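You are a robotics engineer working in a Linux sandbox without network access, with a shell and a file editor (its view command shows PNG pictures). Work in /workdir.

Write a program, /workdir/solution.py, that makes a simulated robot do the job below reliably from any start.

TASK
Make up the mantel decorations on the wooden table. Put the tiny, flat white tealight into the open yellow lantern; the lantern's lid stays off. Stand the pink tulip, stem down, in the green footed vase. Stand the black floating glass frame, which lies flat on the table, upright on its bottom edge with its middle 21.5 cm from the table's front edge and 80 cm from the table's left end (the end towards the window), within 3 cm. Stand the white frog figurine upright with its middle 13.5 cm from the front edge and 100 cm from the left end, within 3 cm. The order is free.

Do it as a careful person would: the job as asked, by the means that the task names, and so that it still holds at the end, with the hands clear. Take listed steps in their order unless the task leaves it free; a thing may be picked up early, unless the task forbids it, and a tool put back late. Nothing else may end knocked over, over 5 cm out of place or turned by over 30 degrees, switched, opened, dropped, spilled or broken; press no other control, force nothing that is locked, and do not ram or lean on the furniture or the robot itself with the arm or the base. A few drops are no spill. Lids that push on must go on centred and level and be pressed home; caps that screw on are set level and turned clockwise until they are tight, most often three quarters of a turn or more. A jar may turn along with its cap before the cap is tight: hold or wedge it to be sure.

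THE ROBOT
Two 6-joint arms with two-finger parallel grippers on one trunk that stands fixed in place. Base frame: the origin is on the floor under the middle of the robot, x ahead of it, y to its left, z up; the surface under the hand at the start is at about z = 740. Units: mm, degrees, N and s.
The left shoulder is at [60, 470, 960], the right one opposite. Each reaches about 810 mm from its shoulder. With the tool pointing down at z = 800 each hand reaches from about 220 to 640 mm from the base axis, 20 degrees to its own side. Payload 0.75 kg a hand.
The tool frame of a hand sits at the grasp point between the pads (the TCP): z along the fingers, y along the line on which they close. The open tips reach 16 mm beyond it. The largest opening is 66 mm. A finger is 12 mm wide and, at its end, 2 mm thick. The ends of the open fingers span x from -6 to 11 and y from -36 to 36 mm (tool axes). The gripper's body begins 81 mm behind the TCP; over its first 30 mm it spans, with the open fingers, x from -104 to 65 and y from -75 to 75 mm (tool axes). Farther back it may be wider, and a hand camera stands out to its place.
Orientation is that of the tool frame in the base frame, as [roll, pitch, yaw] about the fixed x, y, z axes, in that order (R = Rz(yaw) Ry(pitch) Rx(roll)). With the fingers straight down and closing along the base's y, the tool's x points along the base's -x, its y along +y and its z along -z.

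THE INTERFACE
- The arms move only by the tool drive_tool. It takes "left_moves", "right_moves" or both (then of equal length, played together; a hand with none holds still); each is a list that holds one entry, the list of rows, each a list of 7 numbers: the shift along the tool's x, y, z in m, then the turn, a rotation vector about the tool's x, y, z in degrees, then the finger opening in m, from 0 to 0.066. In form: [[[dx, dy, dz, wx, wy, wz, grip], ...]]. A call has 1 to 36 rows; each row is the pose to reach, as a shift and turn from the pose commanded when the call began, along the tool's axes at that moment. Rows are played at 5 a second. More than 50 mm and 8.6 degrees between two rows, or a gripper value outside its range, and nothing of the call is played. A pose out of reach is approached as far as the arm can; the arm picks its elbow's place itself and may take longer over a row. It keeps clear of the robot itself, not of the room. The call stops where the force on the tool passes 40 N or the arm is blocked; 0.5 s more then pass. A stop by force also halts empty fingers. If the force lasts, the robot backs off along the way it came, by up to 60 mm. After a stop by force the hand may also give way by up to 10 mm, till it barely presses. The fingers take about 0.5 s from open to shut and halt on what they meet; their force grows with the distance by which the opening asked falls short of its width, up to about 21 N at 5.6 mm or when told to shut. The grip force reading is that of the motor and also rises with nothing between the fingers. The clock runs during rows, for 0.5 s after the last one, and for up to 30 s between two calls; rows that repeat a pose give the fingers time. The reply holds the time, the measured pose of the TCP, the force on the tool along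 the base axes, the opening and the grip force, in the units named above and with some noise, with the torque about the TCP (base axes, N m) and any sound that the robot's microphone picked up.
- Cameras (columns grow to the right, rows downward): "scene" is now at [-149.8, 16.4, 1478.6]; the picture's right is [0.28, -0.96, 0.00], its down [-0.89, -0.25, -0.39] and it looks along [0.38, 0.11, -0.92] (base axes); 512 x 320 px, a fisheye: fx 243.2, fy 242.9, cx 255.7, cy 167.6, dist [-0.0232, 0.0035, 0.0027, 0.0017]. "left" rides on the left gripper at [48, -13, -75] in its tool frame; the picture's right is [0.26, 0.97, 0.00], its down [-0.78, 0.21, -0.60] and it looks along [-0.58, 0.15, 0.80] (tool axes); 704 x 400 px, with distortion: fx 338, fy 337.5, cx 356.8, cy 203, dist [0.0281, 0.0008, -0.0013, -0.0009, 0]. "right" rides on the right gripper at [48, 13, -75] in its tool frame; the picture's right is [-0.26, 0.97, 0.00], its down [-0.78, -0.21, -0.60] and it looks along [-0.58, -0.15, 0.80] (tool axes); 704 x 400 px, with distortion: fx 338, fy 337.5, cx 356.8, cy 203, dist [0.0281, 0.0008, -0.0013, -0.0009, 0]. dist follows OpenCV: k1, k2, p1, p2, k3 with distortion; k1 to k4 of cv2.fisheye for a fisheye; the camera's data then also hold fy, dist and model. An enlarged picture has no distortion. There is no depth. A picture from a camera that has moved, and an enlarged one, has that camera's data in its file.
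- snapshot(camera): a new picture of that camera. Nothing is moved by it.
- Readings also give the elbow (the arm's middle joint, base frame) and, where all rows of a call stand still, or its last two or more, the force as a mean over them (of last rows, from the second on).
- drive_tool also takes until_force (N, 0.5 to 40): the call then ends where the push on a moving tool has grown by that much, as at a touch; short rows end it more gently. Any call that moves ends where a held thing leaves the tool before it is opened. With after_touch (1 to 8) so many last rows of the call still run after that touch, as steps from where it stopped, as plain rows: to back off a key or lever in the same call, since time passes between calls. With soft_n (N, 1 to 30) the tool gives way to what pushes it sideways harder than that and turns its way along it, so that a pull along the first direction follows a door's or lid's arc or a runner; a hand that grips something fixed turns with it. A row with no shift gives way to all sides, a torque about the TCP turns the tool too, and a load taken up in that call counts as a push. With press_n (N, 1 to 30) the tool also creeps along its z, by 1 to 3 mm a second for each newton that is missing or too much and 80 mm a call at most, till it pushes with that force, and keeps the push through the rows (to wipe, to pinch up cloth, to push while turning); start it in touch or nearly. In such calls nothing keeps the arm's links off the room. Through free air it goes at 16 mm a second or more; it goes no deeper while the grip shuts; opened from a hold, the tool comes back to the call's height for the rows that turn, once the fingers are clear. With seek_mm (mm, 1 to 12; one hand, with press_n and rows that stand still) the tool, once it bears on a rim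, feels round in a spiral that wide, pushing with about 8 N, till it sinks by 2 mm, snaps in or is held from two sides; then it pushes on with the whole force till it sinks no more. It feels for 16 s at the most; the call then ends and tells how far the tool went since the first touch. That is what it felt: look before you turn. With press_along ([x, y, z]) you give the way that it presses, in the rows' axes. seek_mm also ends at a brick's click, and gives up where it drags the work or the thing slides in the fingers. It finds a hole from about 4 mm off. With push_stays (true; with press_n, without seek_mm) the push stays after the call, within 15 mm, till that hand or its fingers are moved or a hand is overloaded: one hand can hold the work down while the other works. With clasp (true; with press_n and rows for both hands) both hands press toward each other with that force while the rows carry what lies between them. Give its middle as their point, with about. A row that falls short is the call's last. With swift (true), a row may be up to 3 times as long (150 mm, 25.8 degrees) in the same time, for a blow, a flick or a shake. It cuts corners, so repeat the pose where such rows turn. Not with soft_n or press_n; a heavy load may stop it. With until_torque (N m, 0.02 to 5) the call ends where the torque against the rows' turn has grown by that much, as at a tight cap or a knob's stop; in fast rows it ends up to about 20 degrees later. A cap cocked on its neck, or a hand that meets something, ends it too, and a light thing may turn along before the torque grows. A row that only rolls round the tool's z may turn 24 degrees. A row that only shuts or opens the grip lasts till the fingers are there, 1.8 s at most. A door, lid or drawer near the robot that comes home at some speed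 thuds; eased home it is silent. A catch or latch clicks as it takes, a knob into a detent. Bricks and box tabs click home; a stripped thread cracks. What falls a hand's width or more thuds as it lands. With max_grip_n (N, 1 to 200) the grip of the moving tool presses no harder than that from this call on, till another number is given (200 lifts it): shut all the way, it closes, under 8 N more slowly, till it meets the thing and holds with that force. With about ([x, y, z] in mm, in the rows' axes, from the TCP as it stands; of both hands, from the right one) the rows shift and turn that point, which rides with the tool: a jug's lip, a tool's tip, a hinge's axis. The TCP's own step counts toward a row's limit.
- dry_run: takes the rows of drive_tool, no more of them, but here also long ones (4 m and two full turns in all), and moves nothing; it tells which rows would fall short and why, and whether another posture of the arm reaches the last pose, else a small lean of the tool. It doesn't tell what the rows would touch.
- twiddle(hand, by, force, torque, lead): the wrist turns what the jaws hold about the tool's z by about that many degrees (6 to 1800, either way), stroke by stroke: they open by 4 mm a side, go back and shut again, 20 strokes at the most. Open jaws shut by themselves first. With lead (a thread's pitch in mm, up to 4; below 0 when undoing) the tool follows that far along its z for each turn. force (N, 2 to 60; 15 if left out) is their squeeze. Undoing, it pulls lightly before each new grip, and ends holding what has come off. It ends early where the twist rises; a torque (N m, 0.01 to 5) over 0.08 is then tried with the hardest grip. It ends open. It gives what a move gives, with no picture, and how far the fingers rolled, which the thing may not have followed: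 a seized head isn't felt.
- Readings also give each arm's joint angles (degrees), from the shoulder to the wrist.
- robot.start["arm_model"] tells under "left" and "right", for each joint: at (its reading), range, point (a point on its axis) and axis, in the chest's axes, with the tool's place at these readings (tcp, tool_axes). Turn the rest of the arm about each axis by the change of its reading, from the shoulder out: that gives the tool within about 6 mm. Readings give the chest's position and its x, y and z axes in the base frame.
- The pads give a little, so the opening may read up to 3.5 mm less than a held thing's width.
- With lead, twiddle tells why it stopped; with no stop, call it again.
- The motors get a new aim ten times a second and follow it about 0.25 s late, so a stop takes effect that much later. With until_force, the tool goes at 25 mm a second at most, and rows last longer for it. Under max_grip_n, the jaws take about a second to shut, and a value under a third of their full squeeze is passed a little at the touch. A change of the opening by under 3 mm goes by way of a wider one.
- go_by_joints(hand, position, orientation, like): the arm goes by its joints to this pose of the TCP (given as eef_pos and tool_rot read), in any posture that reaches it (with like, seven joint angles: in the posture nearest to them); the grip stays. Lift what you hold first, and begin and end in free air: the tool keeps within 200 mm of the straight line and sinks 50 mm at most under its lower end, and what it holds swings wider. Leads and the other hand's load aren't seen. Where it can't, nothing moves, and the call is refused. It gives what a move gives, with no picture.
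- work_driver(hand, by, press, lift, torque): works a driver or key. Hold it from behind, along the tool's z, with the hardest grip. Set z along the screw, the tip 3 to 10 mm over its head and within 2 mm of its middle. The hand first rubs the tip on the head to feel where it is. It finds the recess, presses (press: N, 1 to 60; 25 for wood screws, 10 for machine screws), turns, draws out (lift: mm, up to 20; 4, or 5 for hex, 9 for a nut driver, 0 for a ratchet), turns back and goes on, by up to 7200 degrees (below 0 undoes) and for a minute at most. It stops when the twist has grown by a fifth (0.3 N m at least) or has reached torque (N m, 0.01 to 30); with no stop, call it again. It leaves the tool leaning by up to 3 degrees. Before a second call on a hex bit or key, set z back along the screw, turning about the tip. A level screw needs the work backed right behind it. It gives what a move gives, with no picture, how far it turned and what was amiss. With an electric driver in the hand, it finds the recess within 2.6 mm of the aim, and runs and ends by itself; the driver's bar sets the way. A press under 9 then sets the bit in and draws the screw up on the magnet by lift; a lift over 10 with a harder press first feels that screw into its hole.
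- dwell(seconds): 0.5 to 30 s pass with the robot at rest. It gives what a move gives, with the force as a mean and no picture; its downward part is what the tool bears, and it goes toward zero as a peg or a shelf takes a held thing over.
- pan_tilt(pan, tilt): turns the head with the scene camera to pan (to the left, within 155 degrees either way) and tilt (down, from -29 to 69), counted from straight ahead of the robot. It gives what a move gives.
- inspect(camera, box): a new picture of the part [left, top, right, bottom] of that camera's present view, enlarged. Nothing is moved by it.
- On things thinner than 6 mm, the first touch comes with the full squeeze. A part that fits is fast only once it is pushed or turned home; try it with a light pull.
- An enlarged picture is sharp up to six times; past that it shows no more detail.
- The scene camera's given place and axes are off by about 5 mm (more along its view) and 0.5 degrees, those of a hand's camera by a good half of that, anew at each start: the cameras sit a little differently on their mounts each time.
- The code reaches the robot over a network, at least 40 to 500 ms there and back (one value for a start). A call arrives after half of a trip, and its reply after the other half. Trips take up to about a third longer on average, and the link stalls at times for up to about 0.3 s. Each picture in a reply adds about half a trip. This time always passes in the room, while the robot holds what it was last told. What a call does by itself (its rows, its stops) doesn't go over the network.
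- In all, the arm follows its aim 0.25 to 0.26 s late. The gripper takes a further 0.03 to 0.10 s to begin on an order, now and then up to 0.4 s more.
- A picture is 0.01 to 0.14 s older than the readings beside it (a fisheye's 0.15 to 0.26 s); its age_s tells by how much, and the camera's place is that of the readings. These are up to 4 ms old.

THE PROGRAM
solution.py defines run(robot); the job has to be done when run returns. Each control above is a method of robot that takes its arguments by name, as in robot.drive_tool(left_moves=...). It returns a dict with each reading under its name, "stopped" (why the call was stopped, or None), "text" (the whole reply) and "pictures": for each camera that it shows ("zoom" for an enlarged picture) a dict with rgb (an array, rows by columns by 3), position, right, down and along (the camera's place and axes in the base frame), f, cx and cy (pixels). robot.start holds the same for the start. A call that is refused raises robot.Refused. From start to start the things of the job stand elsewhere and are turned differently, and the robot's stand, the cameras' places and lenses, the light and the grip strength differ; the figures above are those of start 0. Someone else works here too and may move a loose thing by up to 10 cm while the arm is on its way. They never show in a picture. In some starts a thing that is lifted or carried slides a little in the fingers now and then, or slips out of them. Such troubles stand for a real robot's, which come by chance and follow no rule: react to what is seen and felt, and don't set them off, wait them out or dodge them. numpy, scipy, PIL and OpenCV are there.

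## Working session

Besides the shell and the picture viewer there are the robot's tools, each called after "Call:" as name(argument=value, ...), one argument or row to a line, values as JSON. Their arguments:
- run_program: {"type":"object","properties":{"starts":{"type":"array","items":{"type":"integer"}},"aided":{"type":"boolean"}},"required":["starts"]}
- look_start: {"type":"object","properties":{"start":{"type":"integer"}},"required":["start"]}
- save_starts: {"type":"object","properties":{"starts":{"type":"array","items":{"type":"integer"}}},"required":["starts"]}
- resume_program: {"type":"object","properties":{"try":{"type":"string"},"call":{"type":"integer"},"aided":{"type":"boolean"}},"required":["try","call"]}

Start 0 reads:
time: 0.0
left_eef_pos: [293.3, 199.8, 1173.8]
left_tool_rot: [179.5, -0.3, 179.9]
left_wrist_force: [0.3, -0.6, 0.0]
left_ft_torque: [-0.02, 0.05, -0.02]
left_width: 66.0
left_grasp_force: 0.0
left_joint angles: [49.3, 4.7, 0.0, 61.9, -0.1, 114.0, 49.1]
left_elbow: [114.0, 408.2, 1255.5]
right_eef_pos: [274.1, -95.2, 1141.2]
right_tool_rot: [-179.4, -0.4, -180.0]
right_wrist_force: [0.7, 0.0, -0.1]
right_ft_torque: [0.02, 0.01, 0.0]
right_width: 66.0
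right_grasp_force: 0.1
right_joint angles: [60.2, 20.1, 0.0, 46.5, 0.1, 114.2, 60.2]
right_elbow: [138.8, -333.7, 1222.0]
chest position: [0.2, -0.0, 959.9]
chest axes: [[1.0, 0.0, 0.0], [0.0, 1.0, 0.0], [0.0, 0.0, 1.0]]
head pan, tilt: [16.0, 67.0]
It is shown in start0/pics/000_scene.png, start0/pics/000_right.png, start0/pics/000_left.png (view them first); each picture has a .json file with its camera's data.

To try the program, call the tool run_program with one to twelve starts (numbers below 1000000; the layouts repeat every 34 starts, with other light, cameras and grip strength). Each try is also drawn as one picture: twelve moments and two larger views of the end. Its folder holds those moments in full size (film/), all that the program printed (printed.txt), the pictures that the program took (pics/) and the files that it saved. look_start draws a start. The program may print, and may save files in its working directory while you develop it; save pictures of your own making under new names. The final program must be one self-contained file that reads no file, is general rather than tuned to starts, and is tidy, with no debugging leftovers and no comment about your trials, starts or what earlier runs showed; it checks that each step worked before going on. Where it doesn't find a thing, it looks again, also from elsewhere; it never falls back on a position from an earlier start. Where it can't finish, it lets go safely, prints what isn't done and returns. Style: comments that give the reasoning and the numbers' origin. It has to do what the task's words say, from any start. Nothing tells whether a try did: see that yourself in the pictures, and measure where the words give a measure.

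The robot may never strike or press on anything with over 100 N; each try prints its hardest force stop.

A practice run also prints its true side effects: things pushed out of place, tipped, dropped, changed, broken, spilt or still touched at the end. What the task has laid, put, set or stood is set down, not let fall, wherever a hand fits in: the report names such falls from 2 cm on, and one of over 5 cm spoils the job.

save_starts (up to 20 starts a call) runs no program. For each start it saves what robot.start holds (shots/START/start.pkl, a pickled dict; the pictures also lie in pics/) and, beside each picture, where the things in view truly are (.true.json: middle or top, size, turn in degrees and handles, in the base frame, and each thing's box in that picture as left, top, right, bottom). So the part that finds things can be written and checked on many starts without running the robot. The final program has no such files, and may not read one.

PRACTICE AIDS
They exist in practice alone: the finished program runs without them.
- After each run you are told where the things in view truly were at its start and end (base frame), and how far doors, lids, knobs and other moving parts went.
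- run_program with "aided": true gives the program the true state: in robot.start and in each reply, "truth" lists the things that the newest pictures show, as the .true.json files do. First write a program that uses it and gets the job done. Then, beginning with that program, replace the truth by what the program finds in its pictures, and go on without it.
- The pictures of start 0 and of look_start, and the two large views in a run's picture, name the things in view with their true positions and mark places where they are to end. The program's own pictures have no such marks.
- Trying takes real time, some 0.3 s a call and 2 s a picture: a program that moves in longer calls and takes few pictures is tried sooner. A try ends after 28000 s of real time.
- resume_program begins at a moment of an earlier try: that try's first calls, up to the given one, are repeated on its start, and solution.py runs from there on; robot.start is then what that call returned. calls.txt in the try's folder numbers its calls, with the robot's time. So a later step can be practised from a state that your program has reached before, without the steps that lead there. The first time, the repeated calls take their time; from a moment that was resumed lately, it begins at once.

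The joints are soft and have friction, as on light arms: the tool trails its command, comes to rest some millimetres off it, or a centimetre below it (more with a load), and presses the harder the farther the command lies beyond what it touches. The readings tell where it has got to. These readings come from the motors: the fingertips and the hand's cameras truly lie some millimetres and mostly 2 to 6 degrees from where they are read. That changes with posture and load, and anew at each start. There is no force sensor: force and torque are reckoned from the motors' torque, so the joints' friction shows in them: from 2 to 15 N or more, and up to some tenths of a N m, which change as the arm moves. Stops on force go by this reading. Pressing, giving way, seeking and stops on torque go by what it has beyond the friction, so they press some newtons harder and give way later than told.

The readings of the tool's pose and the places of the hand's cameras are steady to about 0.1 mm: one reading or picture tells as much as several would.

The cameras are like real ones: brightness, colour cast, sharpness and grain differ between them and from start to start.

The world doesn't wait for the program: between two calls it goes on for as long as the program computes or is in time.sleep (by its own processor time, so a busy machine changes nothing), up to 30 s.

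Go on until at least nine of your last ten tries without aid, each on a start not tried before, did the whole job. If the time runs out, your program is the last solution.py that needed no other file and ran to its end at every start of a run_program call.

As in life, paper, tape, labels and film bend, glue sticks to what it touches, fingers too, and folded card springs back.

```bash
cd /workdir; ls -laR . | head -50; cat start0/pics/*.json; nproc; free -g; python3 -V; pip list 2>/dev/null
```

```text
.:
total 16
drwxr-xr-x  4 agent agent 4096 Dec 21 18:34 .
drwxr-xr-x 22 root  root  4096 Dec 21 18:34 ..
drwxr-xr-x  2 agent agent 4096 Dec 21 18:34 pics
drwxr-xr-x  3 agent agent 4096 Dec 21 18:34 start0

./pics:
total 8
drwxr-xr-x 2 agent agent 4096 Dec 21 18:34 .
drwxr-xr-x 4 agent agent 4096 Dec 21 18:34 ..

./start0:
total 12
drwxr-xr-x 3 agent agent 4096 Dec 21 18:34 .
drwxr-xr-x 4 agent agent 4096 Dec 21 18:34 ..
drwxr-xr-x 2 agent agent 4096 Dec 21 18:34 pics

./start0/pics:
total 1024
drwxr-xr-x 2 agent agent   4096 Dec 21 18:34 .
drwxr-xr-x 3 agent agent   4096 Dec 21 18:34 ..
-rw-r--r-- 1 agent agent    273 Jan  1  1970 000_left.json
-rw-r--r-- 1 agent agent 389821 Jan  1  1970 000_left.png
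-rw-r--r-- 1 agent agent    277 Jan  1  1970 000_right.json
-rw-r--r-- 1 agent agent 391315 Jan  1  1970 000_right.png
-rw-r--r-- 1 agent agent    272 Jan  1  1970 000_scene.json
-rw-r--r-- 1 agent agent 238003 Jan  1  1970 000_scene.png
{"position": [245.2, 186.0, 1248.0], "right": [-0.2535, 0.9673, 0.0102], "down": [0.7791, 0.198, 0.5948], "along": [0.5733, 0.1587, -0.8039], "f": 338.0, "cx": 356.8, "cy": 203.0, "fy": 337.5, "dist": [0.0281, 0.0008, -0.0013, -0.0009, 0], "model": "radial", "age_s": 0.03}{"position": [224.8, -82.7, 1216.4], "right": [0.2569, 0.9663, -0.0115], "down": [0.7794, -0.2002, 0.5937], "along": [0.5714, -0.1615, -0.8047], "f": 338.0, "cx": 356.8, "cy": 203.0, "fy": 337.5, "dist": [0.0281, 0.0008, -0.0013, -0.0009, 0], "model": "radial", "age_s": 0.051}{"position": [-149.8, 16.4, 1478.6], "right": [0.2753, -0.9614, 0.0], "down": [-0.8851, -0.2535, -0.3902], "along": [0.3752, 0.1074, -0.9207], "f": 243.2, "cx": 255.7, "cy": 167.6, "fy": 242.9, "dist": [-0.0232, 0.0035, 0.0027, 0.0017], "model": "fisheye", "age_s": 0.191}2
               total        used        free      shared  buff/cache   available
Mem:               3           0           3           0           0           3
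Swap:              0           0           0
Python 3.13.15
```

View /workdir/start0/pics/000_scene.png

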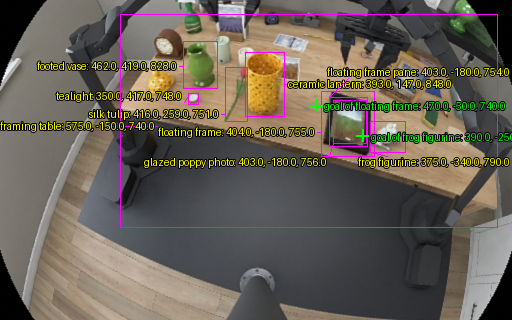

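View /workdir/start0/pics/000_right.png

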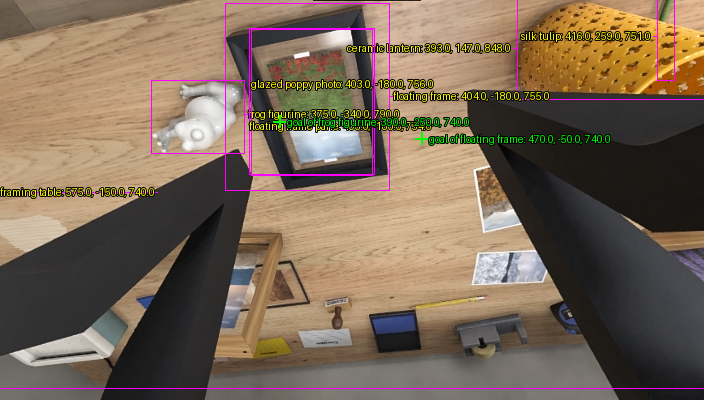

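View /workdir/start0/pics/000_left.png

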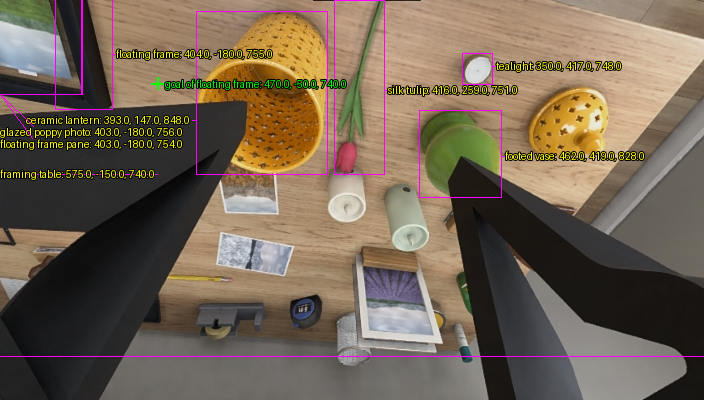

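Call:
save_starts(
  starts=[0,1,2,3,4,5,6,7,8,9,10,11,12,13,14,15,16,17,18,19],
)

```text
shots/0: start.pkl, pics/000_scene.true.json, pics/000_right.true.json, pics/000_left.true.json
shots/1: start.pkl, pics/000_scene.true.json, pics/000_right.true.json, pics/000_left.true.json
shots/2: start.pkl, pics/000_scene.true.json, pics/000_right.true.json, pics/000_left.true.json
shots/3: start.pkl, pics/000_scene.true.json, pics/000_right.true.json, pics/000_left.true.json
shots/4: start.pkl, pics/000_scene.true.json, pics/000_right.true.json, pics/000_left.true.json
shots/5: start.pkl, pics/000_scene.true.json, pics/000_right.true.json, pics/000_left.true.json
shots/6: start.pkl, pics/000_scene.true.json, pics/000_right.true.json, pics/000_left.true.json
shots/7: start.pkl, pics/000_scene.true.json, pics/000_right.true.json, pics/000_left.true.json
shots/8: start.pkl, pics/000_scene.true.json, pics/000_right.true.json, pics/000_left.true.json
shots/9: start.pkl, pics/000_scene.true.json, pics/000_right.true.json, pics/000_left.true.json
shots/10: start.pkl, pics/000_scene.true.json, pics/000_right.true.json, pics/000_left.true.json
shots/11: start.pkl, pics/000_scene.true.json, pics/000_right.true.json, pics/000_left.true.json
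shots/12: start.pkl, pics/000_scene.true.json, pics/000_right.true.json, pics/000_left.true.json
shots/13: start.pkl, pics/000_scene.true.json, pics/000_right.true.json, pics/000_left.true.json
shots/14: start.pkl, pics/000_scene.true.json, pics/000_right.true.json, pics/000_left.true.json
shots/15: start.pkl, pics/000_scene.true.json, pics/000_right.true.json, pics/000_left.true.json
shots/16: start.pkl, pics/000_scene.true.json, pics/000_right.true.json, pics/000_left.true.json
shots/17: start.pkl, pics/000_scene.true.json, pics/000_right.true.json, pics/000_left.true.json
shots/18: start.pkl, pics/000_scene.true.json, pics/000_right.true.json, pics/000_left.true.json
shots/19: start.pkl, pics/000_scene.true.json, pics/000_right.true.json, pics/000_left.true.json
```

Call:
look_start(
  start=1,
)

```text
time: 0.0
left_eef_pos: [257.3, 134.3, 1166.4]
left_tool_rot: [179.4, -0.3, 179.9]
left_wrist_force: [0.7, 0.8, 0.3]
left_ft_torque: [0.0, 0.01, 0.03]
left_width: 66.2
left_grasp_force: 0.0
left_joint angles: [59.6, 11.6, 0.0, 53.9, 0.0, 115.2, 59.5]
left_elbow: [122.8, 371.0, 1241.7]
right_eef_pos: [280.8, -74.8, 1140.7]
right_tool_rot: [-179.4, -0.4, -179.9]
right_wrist_force: [0.2, 0.5, -0.5]
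right_ft_torque: [-0.02, -0.01, 0.01]
right_width: 65.9
right_grasp_force: 0.1
right_joint angles: [60.8, 27.2, 0.0, 34.7, 0.1, 118.7, 60.7]
right_elbow: [155.4, -305.0, 1199.7]
chest position: [-0.1, 0.0, 960.0]
chest axes: [[1.0, 0.0, 0.0], [0.0, 1.0, 0.0], [0.0, 0.0, 1.0]]
head pan, tilt: [19.5, 53.6]
pictures: runs/002_start1/pics/000_scene.png, runs/002_start1/pics/000_right.png, runs/002_start1/pics/000_left.png
```

Call:
save_starts(
  starts=[20,21,22,23,24,25,26,27,28,29,30,31,32,33,34,35,36,37,38,39],
)

```text
shots/20: start.pkl, pics/000_scene.true.json, pics/000_right.true.json, pics/000_left.true.json
shots/21: start.pkl, pics/000_scene.true.json, pics/000_right.true.json, pics/000_left.true.json
shots/22: start.pkl, pics/000_scene.true.json, pics/000_right.true.json, pics/000_left.true.json
shots/23: start.pkl, pics/000_scene.true.json, pics/000_right.true.json, pics/000_left.true.json
shots/24: start.pkl, pics/000_scene.true.json, pics/000_right.true.json, pics/000_left.true.json
shots/25: start.pkl, pics/000_scene.true.json, pics/000_right.true.json, pics/000_left.true.json
shots/26: start.pkl, pics/000_scene.true.json, pics/000_right.true.json, pics/000_left.true.json
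shots/27: start.pkl, pics/000_scene.true.json, pics/000_right.true.json, pics/000_left.true.json
shots/28: start.pkl, pics/000_scene.true.json, pics/000_right.true.json, pics/000_left.true.json
shots/29: start.pkl, pics/000_scene.true.json, pics/000_right.true.json, pics/000_left.true.json
shots/30: start.pkl, pics/000_scene.true.json, pics/000_right.true.json, pics/000_left.true.json
shots/31: start.pkl, pics/000_scene.true.json, pics/000_right.true.json, pics/000_left.true.json
shots/32: start.pkl, pics/000_scene.true.json, pics/000_right.true.json, pics/000_left.true.json
shots/33: start.pkl, pics/000_scene.true.json, pics/000_right.true.json, pics/000_left.true.json
shots/34: start.pkl, pics/000_scene.true.json, pics/000_right.true.json, pics/000_left.true.json
shots/35: start.pkl, pics/000_scene.true.json, pics/000_right.true.json, pics/000_left.true.json
shots/36: start.pkl, pics/000_scene.true.json, pics/000_right.true.json, pics/000_left.true.json
shots/37: start.pkl, pics/000_scene.true.json, pics/000_right.true.json, pics/000_left.true.json
shots/38: start.pkl, pics/000_scene.true.json, pics/000_right.true.json, pics/000_left.true.json
shots/39: start.pkl, pics/000_scene.true.json, pics/000_right.true.json, pics/000_left.true.json
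```

```bash
cd /workdir; ls shots/0 shots/0/pics; cat shots/0/pics/000_scene.true.json; echo; cat shots/0/pics/000_left.true.json; python3 -c "
import pickle
d=pickle.load(open('shots/0/start.pkl','rb'))
for k,v in d.items():
    if k=='pictures':
        for kk,vv in v.items(): print(kk,{a:(b if a!='rgb' else b.shape) for a,b in vv.items()})
    else: print(k,repr(v))
"; python3 -c "
import numpy, scipy, cv2, PIL
print(numpy.__version__, scipy.__version__, cv2.__version__, PIL.__version__)
import matplotlib"
```

```text
shots/0:
pics
start.pkl

shots/0/pics:
000_left.json
000_left.png
000_left.true.json
000_right.json
000_right.png
000_right.true.json
000_scene.json
000_scene.png
000_scene.true.json
{"time_s": 0.0, "things": [{"name": "tealight", "centre": [350.0, 417.0, 748.0], "size": [38.0, 38.0, 17.0], "yaw": -89.0, "tilt": 0, "foot_top_z": [740.0, 757.0], "box": [188, 93, 198, 104]}, {"name": "ceramic lantern", "centre": [393.0, 147.0, 848.0], "size": [112.0, 111.0, 215.0], "yaw": 119.0, "tilt": 0, "foot_top_z": [740.0, 955.0], "box": [245, 52, 284, 116]}, {"name": "silk tulip", "centre": [416.0, 259.0, 751.0], "size": [45.0, 32.0, 262.0], "yaw": -90.0, "tilt": 87, "foot_top_z": [727.0, 775.0], "box": [225, 67, 247, 121]}, {"name": "footed vase", "centre": [462.0, 419.0, 828.0], "size": [107.0, 105.0, 176.0], "yaw": 161.0, "tilt": 0, "foot_top_z": [740.0, 916.0], "box": [183, 41, 217, 88]}, {"name": "floating frame", "centre": [404.0, -180.0, 755.0], "size": [167.0, 31.0, 228.0], "yaw": 90.0, "tilt": 90, "foot_top_z": [740.0, 771.0], "box": [321, 91, 374, 156]}, {"name": "framing table", "top": [575.0, -150.0, 740.0], "size": [1740.0, 610.0], "yaw": -90.0, "box": [120, 14, 497, 227]}, {"name": "frog figurine", "centre": [375.0, -340.0, 790.0], "size": [124.0, 69.0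, 99.0], "yaw": -90.0, "tilt": 0, "foot_top_z": [740.0, 839.0], "box": [370, 121, 405, 152]}, {"name": "glazed poppy photo", "centre": [403.0, -180.0, 756.0], "size": [142.0, 2.0, 203.0], "yaw": 90.0, "tilt": 90, "foot_top_z": [755.0, 757.0], "box": [333, 100, 366, 143]}, {"name": "floating frame pane", "centre": [403.0, -180.0, 754.0], "size": [142.0, 2.0, 203.0], "yaw": 90.0, "tilt": 90, "foot_top_z": [753.0, 755.0], "box": [329, 97, 367, 146]}]}
{"time_s": 0.0, "things": [{"name": "tealight", "centre": [350.0, 417.0, 748.0], "size": [38.0, 38.0, 17.0], "yaw": -89.0, "tilt": 0, "foot_top_z": [740.0, 757.0], "box": [462, 53, 492, 84]}, {"name": "ceramic lantern", "centre": [393.0, 147.0, 848.0], "size": [112.0, 111.0, 215.0], "yaw": 119.0, "tilt": 0, "foot_top_z": [740.0, 955.0], "box": [196, 11, 327, 174]}, {"name": "silk tulip", "centre": [416.0, 259.0, 751.0], "size": [45.0, 32.0, 262.0], "yaw": -90.0, "tilt": 87, "foot_top_z": [727.0, 775.0], "box": [334, 0, 384, 174]}, {"name": "footed vase", "centre": [462.0, 419.0, 828.0], "size": [107.0, 105.0, 176.0], "yaw": 161.0, "tilt": 0, "foot_top_z": [740.0, 916.0], "box": [419, 110, 501, 197]}, {"name": "floating frame", "centre": [404.0, -180.0, 755.0], "size": [167.0, 31.0, 228.0], "yaw": 90.0, "tilt": 90, "foot_top_z": [740.0, 771.0], "box": [55, -5, 112, 109]}, {"name": "framing table", "top": [575.0, -150.0, 740.0], "size": [1740.0, 610.0], "yaw": -90.0, "box": [-16, -7, 716, 356]}, {"name": "frog figurine", "centre": [375.0, -340.0, 790.0], "size": [124.0, 69.0, 99.0], "yaw": -90.0, "tilt": 0, "foot_top_z": [740.0, 839.0]}, {"name": "glazed poppy photo", "centre": [403.0, -180.0, 756.0], "size": [142.0, 2.0, 203.0], "yaw": 90.0, "tilt": 90, "foot_top_z": [755.0, 757.0], "box": [-16, -7, 82, 94]}, {"name": "floating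 frame pane", "centre": [403.0, -180.0, 754.0], "size": [142.0, 2.0, 203.0], "yaw": 90.0, "tilt": 90, "foot_top_z": [753.0, 755.0], "box": [-16, -7, 81, 94]}]}stopped None
text 'time: 0.0\nleft_eef_pos: [293.3, 199.8, 1173.8]\nleft_tool_rot: [179.5, -0.3, 179.9]\nleft_wrist_force: [0.3, -0.6, 0.0]\nleft_ft_torque: [-0.02, 0.05, -0.02]\nleft_width: 66.0\nleft_grasp_force: 0.0\nleft_joint angles: [49.3, 4.7, 0.0, 61.9, -0.1, 114.0, 49.1]\nleft_elbow: [114.0, 408.2, 1255.5]\nright_eef_pos: [274.1, -95.2, 1141.2]\nright_tool_rot: [-179.4, -0.4, -180.0]\nright_wrist_force: [0.7, 0.0, -0.1]\nright_ft_torque: [0.02, 0.01, 0.0]\nright_width: 66.0\nright_grasp_force: 0.1\nright_joint angles: [60.2, 20.1, 0.0, 46.5, 0.1, 114.2, 60.2]\nright_elbow: [138.8, -333.7, 1222.0]\nchest position: [0.2, -0.0, 959.9]\nchest axes: [[1.0, 0.0, 0.0], [0.0, 1.0, 0.0], [0.0, 0.0, 1.0]]\nhead pan, tilt: [16.0, 67.0]'
time 0.0
left_eef_pos [293.3, 199.8, 1173.8]
left_tool_rot [179.5, -0.3, 179.9]
left_wrist_force [0.3, -0.6, 0.0]
left_ft_torque [-0.02, 0.05, -0.02]
left_width 66.0
left_grasp_force 0.0
left_joint angles [49.3, 4.7, 0.0, 61.9, -0.1, 114.0, 49.1]
left_elbow [114.0, 408.2, 1255.5]
right_eef_pos [274.1, -95.2, 1141.2]
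right_tool_rot [-179.4, -0.4, -180.0]
right_wrist_force [0.7, 0.0, -0.1]
right_ft_torque [0.02, 0.01, 0.0]
right_width 66.0
right_grasp_force 0.1
right_joint angles [60.2, 20.1, 0.0, 46.5, 0.1, 114.2, 60.2]
right_elbow [138.8, -333.7, 1222.0]
chest position [0.2, -0.0, 959.9]
chest axes [[1.0, 0.0, 0.0], [0.0, 1.0, 0.0], [0.0, 0.0, 1.0]]
head pan, tilt [16.0, 67.0]
scene {'position': array([-149.8,   16.4, 1478.6]), 'right': array([ 0.2753, -0.9614,  0.    ]), 'down': array([-0.8851, -0.2535, -0.3902]), 'along': array([ 0.3752,  0.1074, -0.9207]), 'f': 243.2, 'cx': 255.7, 'cy': 167.6, 'fy': 242.9, 'dist': array([-0.0232,  0.0035,  0.0027,  0.0017]), 'model': 'fisheye', 'age_s': 0.191, 'rgb': (320, 512, 3)}
right {'position': array([ 224.8,  -82.7, 1216.4]), 'right': array([ 0.2569,  0.9663, -0.0115]), 'down': array([ 0.7794, -0.2002,  0.5937]), 'along': array([ 0.5714, -0.1615, -0.8047]), 'f': 338.0, 'cx': 356.8, 'cy': 203.0, 'fy': 337.5, 'dist': array([ 0.0281,  0.0008, -0.0013, -0.0009,  0.    ]), 'model': 'radial', 'age_s': 0.051, 'rgb': (400, 704, 3)}
left {'position': array([ 245.2,  186. , 1248. ]), 'right': array([-0.2535,  0.9673,  0.0102]), 'down': array([0.7791, 0.198 , 0.5948]), 'along': array([ 0.5733,  0.1587, -0.8039]), 'f': 338.0, 'cx': 356.8, 'cy': 203.0, 'fy': 337.5, 'dist': array([ 0.0281,  0.0008, -0.0013, -0.0009,  0.    ]), 'model': 'radial', 'age_s': 0.03, 'rgb': (400, 704, 3)}
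arm_model {'left': {'at': [49.28, 4.68, 0.0, 61.9, -0.08, 114.03, 49.14], 'range': [[-175.0, 175.0], [-104.0, 70.0], [0.0, 0.0], [2.0, 178.0], [-175.0, 175.0], [-105.0, 126.0], [-175.0, 175.0]], 'point': [[60.0, 470.0, -48.0], [60.0, 470.0, 0.0], [60.0, 470.0, 0.0], [114.7, 406.5, 294.1], [234.4, 267.4, 373.7], [294.3, 197.9, 413.4], [293.7, 198.8, 308.7]], 'axis': [[0.0, 0.0, -1.0], [0.7579, 0.6524, 0.0], [0.0, 0.0, 0.0], [0.7579, 0.6524, 0.0], [-0.5986, 0.6954, -0.3976], [0.7575, 0.6529, 0.0014], [0.0058, -0.0088, 0.9999]], 'slides': [False, False, False, False, False, False, False], 'tcp': [293.2, 199.6, 213.7], 'tool_axes': [[-1.0, 0.001, 0.005], [0.0011, 1.0, 0.0088], [-0.005, 0.0088, -0.9999]]}, 'right': {'at': [60.25, 20.05, 0.0, 46.46, 0.06, 114.2, 60.2], 'range': [[-175.0, 175.0], [-104.0, 70.0], [0.0, 0.0], [2.0, 178.0], [-175.0, 175.0], [-105.0, 126.0], [-175.0, 175.0]], 'point': [[60.0, -470.0, -48.1], [60.0, -470.0, 0.0], [60.0, -470.0, 0.0], [138.8, -332.1, 261.4], [229.8, -172.9, 341.1], [275.3, -93.2, 380.9], [274.6, -94.3, 276.2]], 'axis': [[0.0, 0.0, 1.0], [-0.8682, 0.4962, 0.0], [0.0, 0.0, 0.0], [-0.8682, 0.4962, 0.0], [0.4551, 0.7963, 0.3985], [-0.8684, 0.4959, 0.0009], [-0.007, -0.0103, -0.9999]], 'slides': [False, False, False, False, False, False, False], 'tcp': [274.0, -95.3, 181.2], 'tool_axes': [[-1.0, -0.0004, 0.0062], [-0.0005, 0.9999, -0.0103], [-0.0062, -0.0103, -0.9999]]}}
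2.3.5 1.16.1 4.12.0 12.3.0Traceback (most recent call last):
  File "<string>", line 4, in <module>
    import matplotlib
ModuleNotFoundError: No module named 'matplotlib'
```

```bash
cd /workdir; cat > tab.py <<'E'
import json,pickle,glob
import numpy as np
for s in range(40):
    th={}
    for c in ['scene','left','right']:
        for t in json.load(open(f'shots/{s}/pics/000_{c}.true.json'))['things']:
            th[t['name']]=t
    d=pickle.load(open(f'shots/{s}/start.pkl','rb'))
    o=f'{s:2d} '
    for n in ['framing table','tealight','ceramic lantern','silk tulip','footed vase','floating frame','frog figurine']:
        if n in th:
            t=th[n]; c=t.get('centre',t.get('top'))
            o+=f"|{n.split()[-1][:4]} {c[0]:.0f},{c[1]:.0f},{c[2]:.0f} y{t['yaw']:.0f} "
        else: o+='|'+n+' none '
    print(o)
    print('     ',[ (n[:8],th[n]['size'],th[n].get('tilt')) for n in th if n in ['framing table','tealight','ceramic lantern','silk tulip','footed vase','floating frame','frog figurine']], set(th)-set(['framing table','tealight','ceramic lantern','silk tulip','footed vase','floating frame','frog figurine','glazed poppy photo','floating frame pane'])) if s<4 else None
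E
python3 tab.py
cat > mont.py <<'E'
import cv2,numpy as np,pickle,sys
def mont(ims,cols):
    h,w=ims[0].shape[:2]
    rows=(len(ims)+cols-1)//cols
    M=np.zeros((rows*h,cols*w,3),np.uint8)
    for i,im in enumerate(ims):
        M[i//cols*h:i//cols*h+h,i%cols*w:i%cols*w+w]=im
    return M
if __name__=='__main__':
  for k in range(3):
    ims=[]
    for s in range(k*12,k*12+12):
        d=pickle.load(open(f'shots/{s}/start.pkl','rb'))
        im=d['pictures']['scene']['rgb'][:,:,::-1].copy()
        cv2.putText(im,str(s),(5,20),0,0.7,(0,255,255),2)
        ims.append(im)
    cv2.imwrite(f'pics/m{k}.png',mont(ims,3))
E
python3 mont.py
```

```text
 0 |tabl 575,-150,740 y-90 |teal 350,417,748 y-89 |lant 393,147,848 y119 |tuli 416,259,751 y-90 |vase 462,419,828 y161 |fram 404,-180,755 y90 |figu 375,-340,790 y-90 
      [('tealight', [38.0, 38.0, 17.0], 0), ('ceramic ', [112.0, 111.0, 215.0], 0), ('silk tul', [45.0, 32.0, 262.0], 87), ('footed v', [107.0, 105.0, 176.0], 0), ('floating', [167.0, 31.0, 228.0], 90), ('framing ', [1740.0, 610.0], None), ('frog fig', [124.0, 69.0, 99.0], 0)] set()
 1 |tabl 525,-100,740 y-90 |teal 290,350,748 y-90 |lant 362,181,848 y-68 |tuli 366,309,751 y-90 |vase 302,456,828 y-40 |fram 354,-130,755 y90 |figu 352,-452,790 y-90 
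      [('tealight', [38.0, 38.0, 17.0], 0), ('ceramic ', [112.0, 111.0, 215.0], 0), ('silk tul', [45.0, 32.0, 262.0], 87), ('footed v', [107.0, 105.0, 176.0], 0), ('floating', [167.0, 31.0, 228.0], 90), ('framing ', [1740.0, 610.0], None), ('frog fig', [124.0, 69.0, 99.0], 0)] {'top rail'}
 2 |tabl 625,-100,740 y-90 |teal 325,435,748 y146 |lant 495,211,848 y-176 |tuli 466,309,751 y-90 |vase 434,499,828 y23 |fram 454,-130,755 y90 |figu 388,-441,790 y-90 
      [('tealight', [38.0, 38.0, 17.0], 0), ('ceramic ', [112.0, 111.0, 215.0], 0), ('silk tul', [45.0, 32.0, 262.0], 87), ('footed v', [107.0, 105.0, 176.0], 0), ('floating', [167.0, 31.0, 228.0], 90), ('framing ', [1740.0, 610.0], None), ('frog fig', [124.0, 69.0, 99.0], 0)] {'top rail'}
 3 |tabl 525,-150,740 y-90 |teal 290,366,748 y-146 |lant 403,138,848 y15 |tuli 366,259,751 y-90 |vase 410,371,828 y-155 |fram 354,-180,755 y90 |figu 443,-425,790 y-90 
      [('tealight', [38.0, 38.0, 17.0], 0), ('ceramic ', [112.0, 111.0, 215.0], 0), ('silk tul', [45.0, 32.0, 262.0], 87), ('footed v', [107.0, 105.0, 176.0], 0), ('floating', [167.0, 31.0, 228.0], 90), ('framing ', [1740.0, 610.0], None), ('frog fig', [124.0, 69.0, 99.0], 0)] {'top rail'}
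 4 |tabl 625,-100,740 y-90 |teal 403,246,748 y30 |lant 520,200,848 y-90 |tuli 466,309,751 y-90 |vase 403,457,828 y-51 |fram 454,-130,755 y90 |figu 474,-459,790 y-90 
 5 |tabl 525,-100,740 y-90 |teal 265,432,748 y107 |lant 317,167,848 y164 |tuli 366,309,751 y-90 |vase 391,494,828 y-35 |fram 580,-350,854 y78 |figu 419,-322,790 y-90 
 6 |tabl 625,-150,740 y-90 |teal 327,374,748 y161 |lant 440,150,848 y22 |tuli 466,259,751 y-90 |vase 508,398,828 y1 |fram 454,-180,755 y90 |figu 444,-349,790 y-90 
 7 |tabl 625,-150,740 y-90 |teal 349,359,748 y-6 |lant 447,154,848 y4 |tuli 466,259,751 y-90 |vase 522,428,828 y-106 |fram 454,-180,755 y90 |figu 432,-444,790 y-90 
 8 |tabl 625,-150,740 y-90 |teal 328,434,748 y-146 |lant 516,140,848 y72 |tuli 466,259,751 y-90 |vase 484,415,828 y98 |fram 454,-180,755 y90 |figu 475,-368,790 y-90 
 9 |tabl 625,-100,740 y-90 |teal 405,488,748 y-58 |lant 389,174,848 y93 |tuli 466,309,751 y-90 |vase 522,496,828 y-116 |fram 454,-130,755 y90 |figu 376,-432,790 y-90 
10 |tabl 525,-50,740 y-90 |teal 281,513,748 y-55 |lant 388,245,848 y130 |tuli 366,359,751 y-90 |vase 417,463,828 y-175 |fram 354,-80,755 y90 |figu 286,-291,790 y-90 
11 |tabl 575,-50,740 y-90 |teal 426,456,748 y-155 |lant 433,243,848 y79 |tuli 416,359,751 y-90 |vase 320,554,828 y-102 |fram 404,-80,755 y90 |figu 299,-369,790 y-90 
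12 |tabl 575,-50,740 y-90 |teal 375,281,748 y-158 |lant 479,219,848 y-88 |tuli 416,359,751 y-90 |vase 373,510,828 y14 |fram 404,-80,755 y90 |figu 439,-291,790 y-90 
13 |tabl 575,-150,740 y-90 |teal 285,371,748 y40 |lant 470,127,848 y89 |tuli 416,259,751 y-90 |vase 421,423,828 y-13 |fram 404,-180,755 y90 |figu 317,-496,790 y-90 
14 |tabl 575,-150,740 y-90 |teal 286,186,748 y56 |lant 451,139,848 y69 |tuli 416,259,751 y-90 |vase 305,417,828 y95 |fram 404,-180,755 y90 |figu 413,-470,790 y-90 
15 |tabl 625,-150,740 y-90 |teal 338,351,748 y172 |lant 455,124,848 y-105 |tuli 466,259,751 y-90 |vase 511,446,828 y-110 |fram 454,-180,755 y90 |figu 519,-491,790 y-90 
16 |tabl 575,-150,740 y-90 |teal 277,188,748 y-55 |lant 433,152,848 y71 |tuli 416,259,751 y-90 |vase 421,394,828 y-133 |fram 404,-180,755 y90 |figu 393,-340,790 y-90 
17 |tabl 575,-150,740 y-90 |teal 343,443,748 y-21 |lant 373,164,848 y-5 |tuli 416,259,751 y-90 |vase 468,439,828 y-33 |fram 404,-180,755 y90 |figu 370,-446,790 y-90 
18 |tabl 525,-100,740 y-90 |teal 285,383,748 y-68 |lant 429,178,848 y-90 |tuli 366,309,751 y-90 |vase 356,497,828 y-141 |fram 354,-130,755 y90 |figu 262,-445,790 y-90 
19 |tabl 525,-150,740 y-90 |teal 244,363,748 y176 |lant 307,107,848 y-2 |tuli 366,259,751 y-90 |vase 383,413,828 y-66 |fram 354,-180,755 y90 |figu 414,-424,790 y-90 
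20 |tabl 525,-100,740 y-90 |teal 263,467,748 y125 |lant 317,171,848 y104 |tuli 366,309,751 y-90 |vase 394,467,828 y137 |fram 354,-130,755 y90 |figu 306,-419,790 y-90 
21 |tabl 625,-150,740 y-90 |teal 386,323,748 y172 |lant 443,137,848 y172 |tuli 466,259,751 y-90 |vase 518,370,828 y-105 |fram 454,-180,755 y90 |figu 395,-436,790 y-90 
22 |tabl 575,-100,740 y-90 |teal 340,350,748 y-90 |lant 409,186,848 y-38 |tuli 416,309,751 y-90 |vase 380,479,828 y-45 |fram 404,-130,755 y90 |figu 402,-329,790 y-90 
23 |tabl 625,-100,740 y-90 |teal 398,246,748 y-89 |lant 511,180,848 y3 |tuli 466,309,751 y-90 |vase 430,468,828 y1 |fram 454,-130,755 y90 |figu 424,-391,790 y-90 
24 |tabl 525,-50,740 y-90 |teal 279,490,748 y-73 |lant 314,237,848 y-126 |tuli 366,359,751 y-90 |vase 426,543,828 y3 |fram 354,-80,755 y90 |figu 387,-319,790 y-90 
25 |tabl 575,-150,740 y-90 |teal 298,336,748 y-110 |lant 345,150,848 y-68 |tuli 416,259,751 y-90 |vase 368,446,828 y-75 |fram 404,-180,755 y90 |figu 289,-343,790 y-90 
26 |tabl 625,-250,740 y-90 |teal 369,58,748 y-173 |lant 509,39,848 y-108 |tuli 466,159,751 y-90 |vase 524,311,828 y98 |fram 454,-280,755 y90 |figu 408,-439,790 y-90 
27 |tabl 625,-100,740 y-90 |teal 321,231,748 y75 |lant 428,167,848 y-90 |tuli 466,309,751 y-90 |vase 439,471,828 y165 |fram 454,-130,755 y90 |figu 485,-313,790 y-90 
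28 |tabl 575,-100,740 y-90 |teal 298,402,748 y88 |lant 411,183,848 y116 |tuli 416,309,751 y-90 |vase 419,464,828 y82 |fram 404,-130,755 y90 |figu 515,-293,790 y-90 
29 |tabl 625,-150,740 y-90 |teal 415,317,748 y-172 |lant 467,122,848 y98 |tuli 466,259,751 y-90 |vase 359,423,828 y-175 |fram 454,-180,755 y90 |figu 370,-401,790 y-90 
30 |tabl 525,-150,740 y-90 |teal 301,192,748 y20 |lant 420,150,848 y-90 |tuli 366,259,751 y-90 |vase 396,433,828 y-34 |fram 354,-180,755 y90 |figu 321,-509,790 y-90 
31 |tabl 575,-100,740 y-90 |teal 415,365,748 y-93 |lant 369,191,848 y7 |tuli 416,309,751 y-90 |vase 410,460,828 y-92 |fram 404,-130,755 y90 |figu 311,-293,790 y-90 
32 |tabl 525,-150,740 y-90 |teal 317,193,748 y-45 |lant 420,150,848 y-90 |tuli 366,259,751 y-90 |vase 314,390,828 y177 |fram 354,-180,755 y90 |figu 390,-491,790 y-90 
33 |tabl 575,-100,740 y-90 |teal 310,229,748 y150 |lant 423,181,848 y162 |tuli 416,309,751 y-90 |vase 328,459,828 y-72 |fram 404,-130,755 y90 |figu 370,-399,790 y-90 
34 |tabl 575,-150,740 y-90 |teal 350,417,748 y-89 |lant 393,147,848 y119 |tuli 416,259,751 y-90 |vase 462,419,828 y161 |fram 404,-180,755 y90 |figu 375,-340,790 y-90 
35 |tabl 525,-100,740 y-90 |teal 290,350,748 y-90 |lant 362,181,848 y-68 |tuli 366,309,751 y-90 |vase 302,456,828 y-40 |fram 354,-130,755 y90 |figu 352,-452,790 y-90 
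36 |tabl 625,-100,740 y-90 |teal 325,435,748 y146 |lant 495,211,848 y-176 |tuli 466,309,751 y-90 |vase 434,499,828 y23 |fram 454,-130,755 y90 |figu 388,-441,790 y-90 
37 |tabl 525,-150,740 y-90 |teal 290,366,748 y-146 |lant 403,138,848 y15 |tuli 366,259,751 y-90 |vase 410,371,828 y-155 |fram 354,-180,755 y90 |figu 443,-425,790 y-90 
38 |tabl 625,-100,740 y-90 |teal 403,246,748 y30 |lant 520,200,848 y-90 |tuli 466,309,751 y-90 |vase 403,457,828 y-51 |fram 454,-130,755 y90 |figu 474,-459,790 y-90 
39 |tabl 525,-100,740 y-90 |teal 265,432,748 y107 |lant 317,167,848 y164 |tuli 366,309,751 y-90 |vase 391,494,828 y-35 |fram 580,-350,854 y78 |figu 419,-322,790 y-90 
```

View /workdir/pics/m0.png

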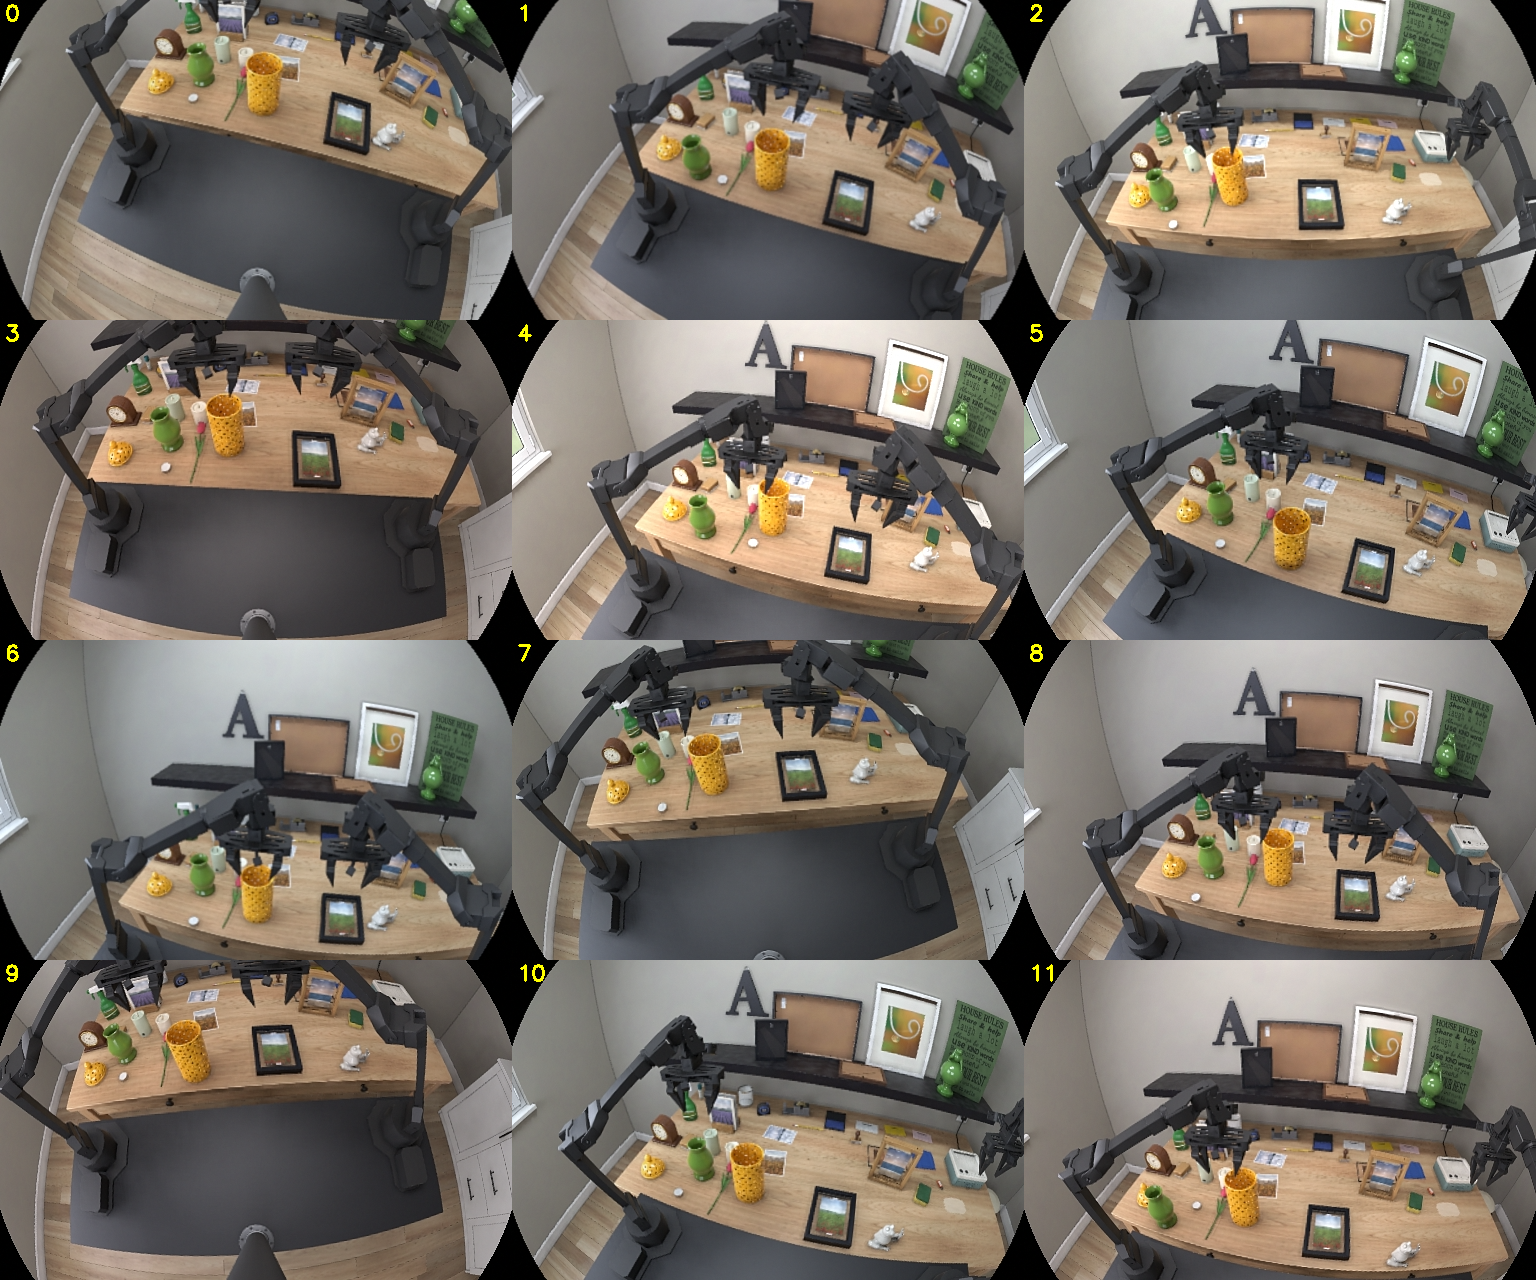

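```bash
cd /workdir; cat > solution.py <<'E'
import numpy as np, pickle
def run(robot):
    print(robot.start.keys())
    print(robot.start.get('truth'))
    r=robot.pan_tilt(pan=0,tilt=52)
    print(r['text']); print(r.keys(), r['pictures'].keys())
    r=robot.snapshot(camera='scene')
    print(r['text']); print(r.keys(), r['pictures'].keys())
    print(r.get('truth'))
    T={t['name']:t for t in (r['truth']['things'] if isinstance(r['truth'],dict) else r['truth'])}
    for n in ['tealight','ceramic lantern','silk tulip','footed vase','floating frame','frog figurine']:
        b=T[n]['box']; cx=(b[0]+b[2])/2; cy=(b[1]+b[3])/2
        z=robot.inspect(camera='scene',box=[int(cx-43),int(cy-43),int(cx+43),int(cy+43)])
        p=z['pictures']['zoom']
        print(n,z['text'],{a:(b if a!='rgb' else b.shape) for a,b in p.items()})
    z=robot.inspect(camera='scene',box=[100,100,400,250])
    p=z['pictures']['zoom']
    print(n,z['text'],{a:(b if a!='rgb' else b.shape) for a,b in p.items()})
    r=robot.drive_tool(left_moves=[[[0,0,0.01*i,0,0,0,0.066] for i in range(1,5)]])
    print(r['text']); print(r.keys(), r['pictures'].keys())
    r=robot.dry_run(left_moves=[[[-0.3,0,0.1,0,0,0,0.066],[-0.6,0,0.1,0,0,0,0.066]]])
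    print(r['text']); print(r.keys())
    r=robot.dwell(seconds=0.5)
    print(r['text']); print(r.keys())
E
```

```text
(no output)
```

Call:
run_program(
  starts=[0],
  aided=true,
)

```text
start 0: the program crashed; ended at 1 s after 2 calls; force stops 0; side effects: none; picture: runs/004_start0/film.png
truly, at the start (base frame, mm): tealight middle [350.0, 417.0, 748.0], turned -89.0 degrees; ceramic lantern middle [393.0, 147.0, 848.0], turned 119.0 degrees; silk tulip middle [416.0, 259.0, 751.0], turned -90.0 degrees; footed vase middle [462.0, 419.0, 828.0], turned 161.0 degrees; floating frame middle [404.0, -180.0, 755.0], turned 90.0 degrees; framing table top [575.0, -150.0, 740.0], turned -90.0 degrees; frog figurine middle [375.0, -340.0, 790.0], turned -90.0 degrees; glazed poppy photo middle [403.0, -180.0, 756.0], turned 90.0 degrees; floating frame pane middle [403.0, -180.0, 754.0], turned 90.0 degrees
truly, at the end (base frame, mm): tealight middle [350.0, 417.0, 748.0], turned -89.0 degrees; ceramic lantern middle [393.0, 147.0, 848.0], turned 119.0 degrees; silk tulip middle [416.0, 259.0, 751.0], turned -90.0 degrees; footed vase middle [462.0, 419.0, 828.0], turned 161.0 degrees; floating frame middle [404.0, -180.0, 755.0], turned 90.0 degrees; framing table top [575.0, -150.0, 740.0], turned -90.0 degrees; frog figurine middle [375.0, -340.0, 790.0], turned -90.0 degrees; glazed poppy photo middle [403.0, -180.0, 756.0], turned 90.0 degrees; floating frame pane middle [403.0, -180.0, 754.0], turned 90.0 degrees
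9.3, -0.4, -180.0]
right_wrist_force: [3.1, 5.5, 4.4]
right_ft_torque: [-0.16, 0.03, -0.02]
right_width: 66.0
right_grasp_force: 0.2
right_joint angles: [60.2, 20.0, 0.0, 46.8, 0.1, 114.0, 60.2]
right_elbow: [138.8, -333.7, 1222.0]
chest position: [0.2, -0.0, 959.9]
chest axes: [[1.0, 0.0, 0.0], [0.0, 1.0, 0.0], [0.0, 0.0, 1.0]]
head pan, tilt: [0.0, 52.0]
dict_keys(['stopped', 'text', 'time', 'left_eef_pos', 'left_tool_rot', 'left_wrist_force', 'left_ft_torque', 'left_width', 'left_grasp_force', 'left_joint angles', 'left_elbow', 'right_eef_pos', 'right_tool_rot', 'right_wrist_force', 'right_ft_torque', 'right_width', 'right_grasp_force', 'right_joint angles', 'right_elbow', 'chest position', 'chest axes', 'head pan, tilt', 'truth', 'pictures']) dict_keys([])
taken
dict_keys(['stopped', 'text', 'taken', 'truth', 'pictures']) dict_keys(['scene'])
[{'name': 'tealight', 'centre': [350.0, 417.0, 748.0], 'size': [38.0, 38.0, 17.0], 'yaw': -89.0, 'tilt': 0, 'foot_top_z': [740.0, 757.0]}, {'name': 'ceramic lantern', 'centre': [393.0, 147.0, 848.0], 'size': [112.0, 111.0, 215.0], 'yaw': 119.0, 'tilt': 0, 'foot_top_z': [740.0, 955.0]}, {'name': 'silk tulip', 'centre': [416.0, 259.0, 751.0], 'size': [45.0, 32.0, 262.0], 'yaw': -90.0, 'tilt': 87, 'foot_top_z': [727.0, 775.0]}, {'name': 'footed vase', 'centre': [462.0, 419.0, 828.0], 'size': [107.0, 105.0, 176.0], 'yaw': 161.0, 'tilt': 0, 'foot_top_z': [740.0, 916.0]}, {'name': 'floating frame', 'centre': [404.0, -180.0, 755.0], 'size': [167.0, 31.0, 228.0], 'yaw': 90.0, 'tilt': 90, 'foot_top_z': [740.0, 771.0]}, {'name': 'framing table', 'top': [575.0, -150.0, 740.0], 'size': [1740.0, 610.0], 'yaw': -90.0}, {'name': 'frog figurine', 'centre': [375.0, -340.0, 790.0], 'size': [124.0, 69.0, 99.0], 'yaw': -90.0, 'tilt': 0, 'foot_top_z':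 [740.0, 839.0]}, {'name': 'glazed poppy photo', 'centre': [403.0, -180.0, 756.0], 'size': [142.0, 2.0, 203.0], 'yaw': 90.0, 'tilt': 90, 'foot_top_z': [755.0, 757.0]}, {'name': 'floating frame pane', 'centre': [403.0, -180.0, 754.0], 'size': [142.0, 2.0, 203.0], 'yaw': 90.0, 'tilt': 90, 'foot_top_z': [753.0, 755.0]}]
Traceback (most recent call last):
  File "solution.py", line 12, in run
    b=T[n]['box']; cx=(b[0]+b[2])/2; cy=(b[1]+b[3])/2
      ~~~~^^^^^^^
KeyError: 'box'
```

```bash
cd /workdir; cat > solution.py <<'E'
import numpy as np, pickle, cv2
def project(p,X):
    R=np.array([p['right'],p['down'],p['along']])
    c=(np.atleast_2d(X)-p['position'])@R.T
    r=np.hypot(c[:,0],c[:,1]); th=np.arctan2(r,c[:,2]); k=p['dist']
    td=th*(1+k[0]*th**2+k[1]*th**4+k[2]*th**6+k[3]*th**8)
    return np.c_[p['cx']+p['f']*td*c[:,0]/r,p['cy']+p['fy']*td*c[:,1]/r]
def run(robot):
    r=robot.pan_tilt(pan=0,tilt=52)
    r=robot.snapshot(camera='scene')
    T={t['name']:t for t in r['truth']}
    sc=r['pictures']['scene']
    for n in ['tealight','ceramic lantern','silk tulip','footed vase','floating frame','frog figurine']:
        cx,cy=project(sc,T[n]['centre'])[0]
        z=robot.inspect(camera='scene',box=[int(cx-43),int(cy-43),int(cx+43),int(cy+43)])
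        p=z['pictures']['zoom']
        print(n,z['text'],{a:(b if a!='rgb' else b.shape) for a,b in p.items()})
    z=robot.inspect(camera='scene',box=[100,100,400,250])
    p=z['pictures']['zoom']
    print(n,z['text'],{a:(b if a!='rgb' else b.shape) for a,b in p.items()})
    r=robot.drive_tool(left_moves=[[[0,0,0.01*i,0,0,0,0.066] for i in range(1,5)]])
    print(r['text']); print(r.keys(), r['pictures'].keys())
    r=robot.dry_run(left_moves=[[[-0.3,0,0.1,0,0,0,0.066],[-0.6,0,0.1,0,0,0,0.066]]])
    print(r['text']); print(r.keys())
    r=robot.dwell(seconds=0.5)
    print(r['text']); print(r.keys())
E
```

```text
(no output)
```

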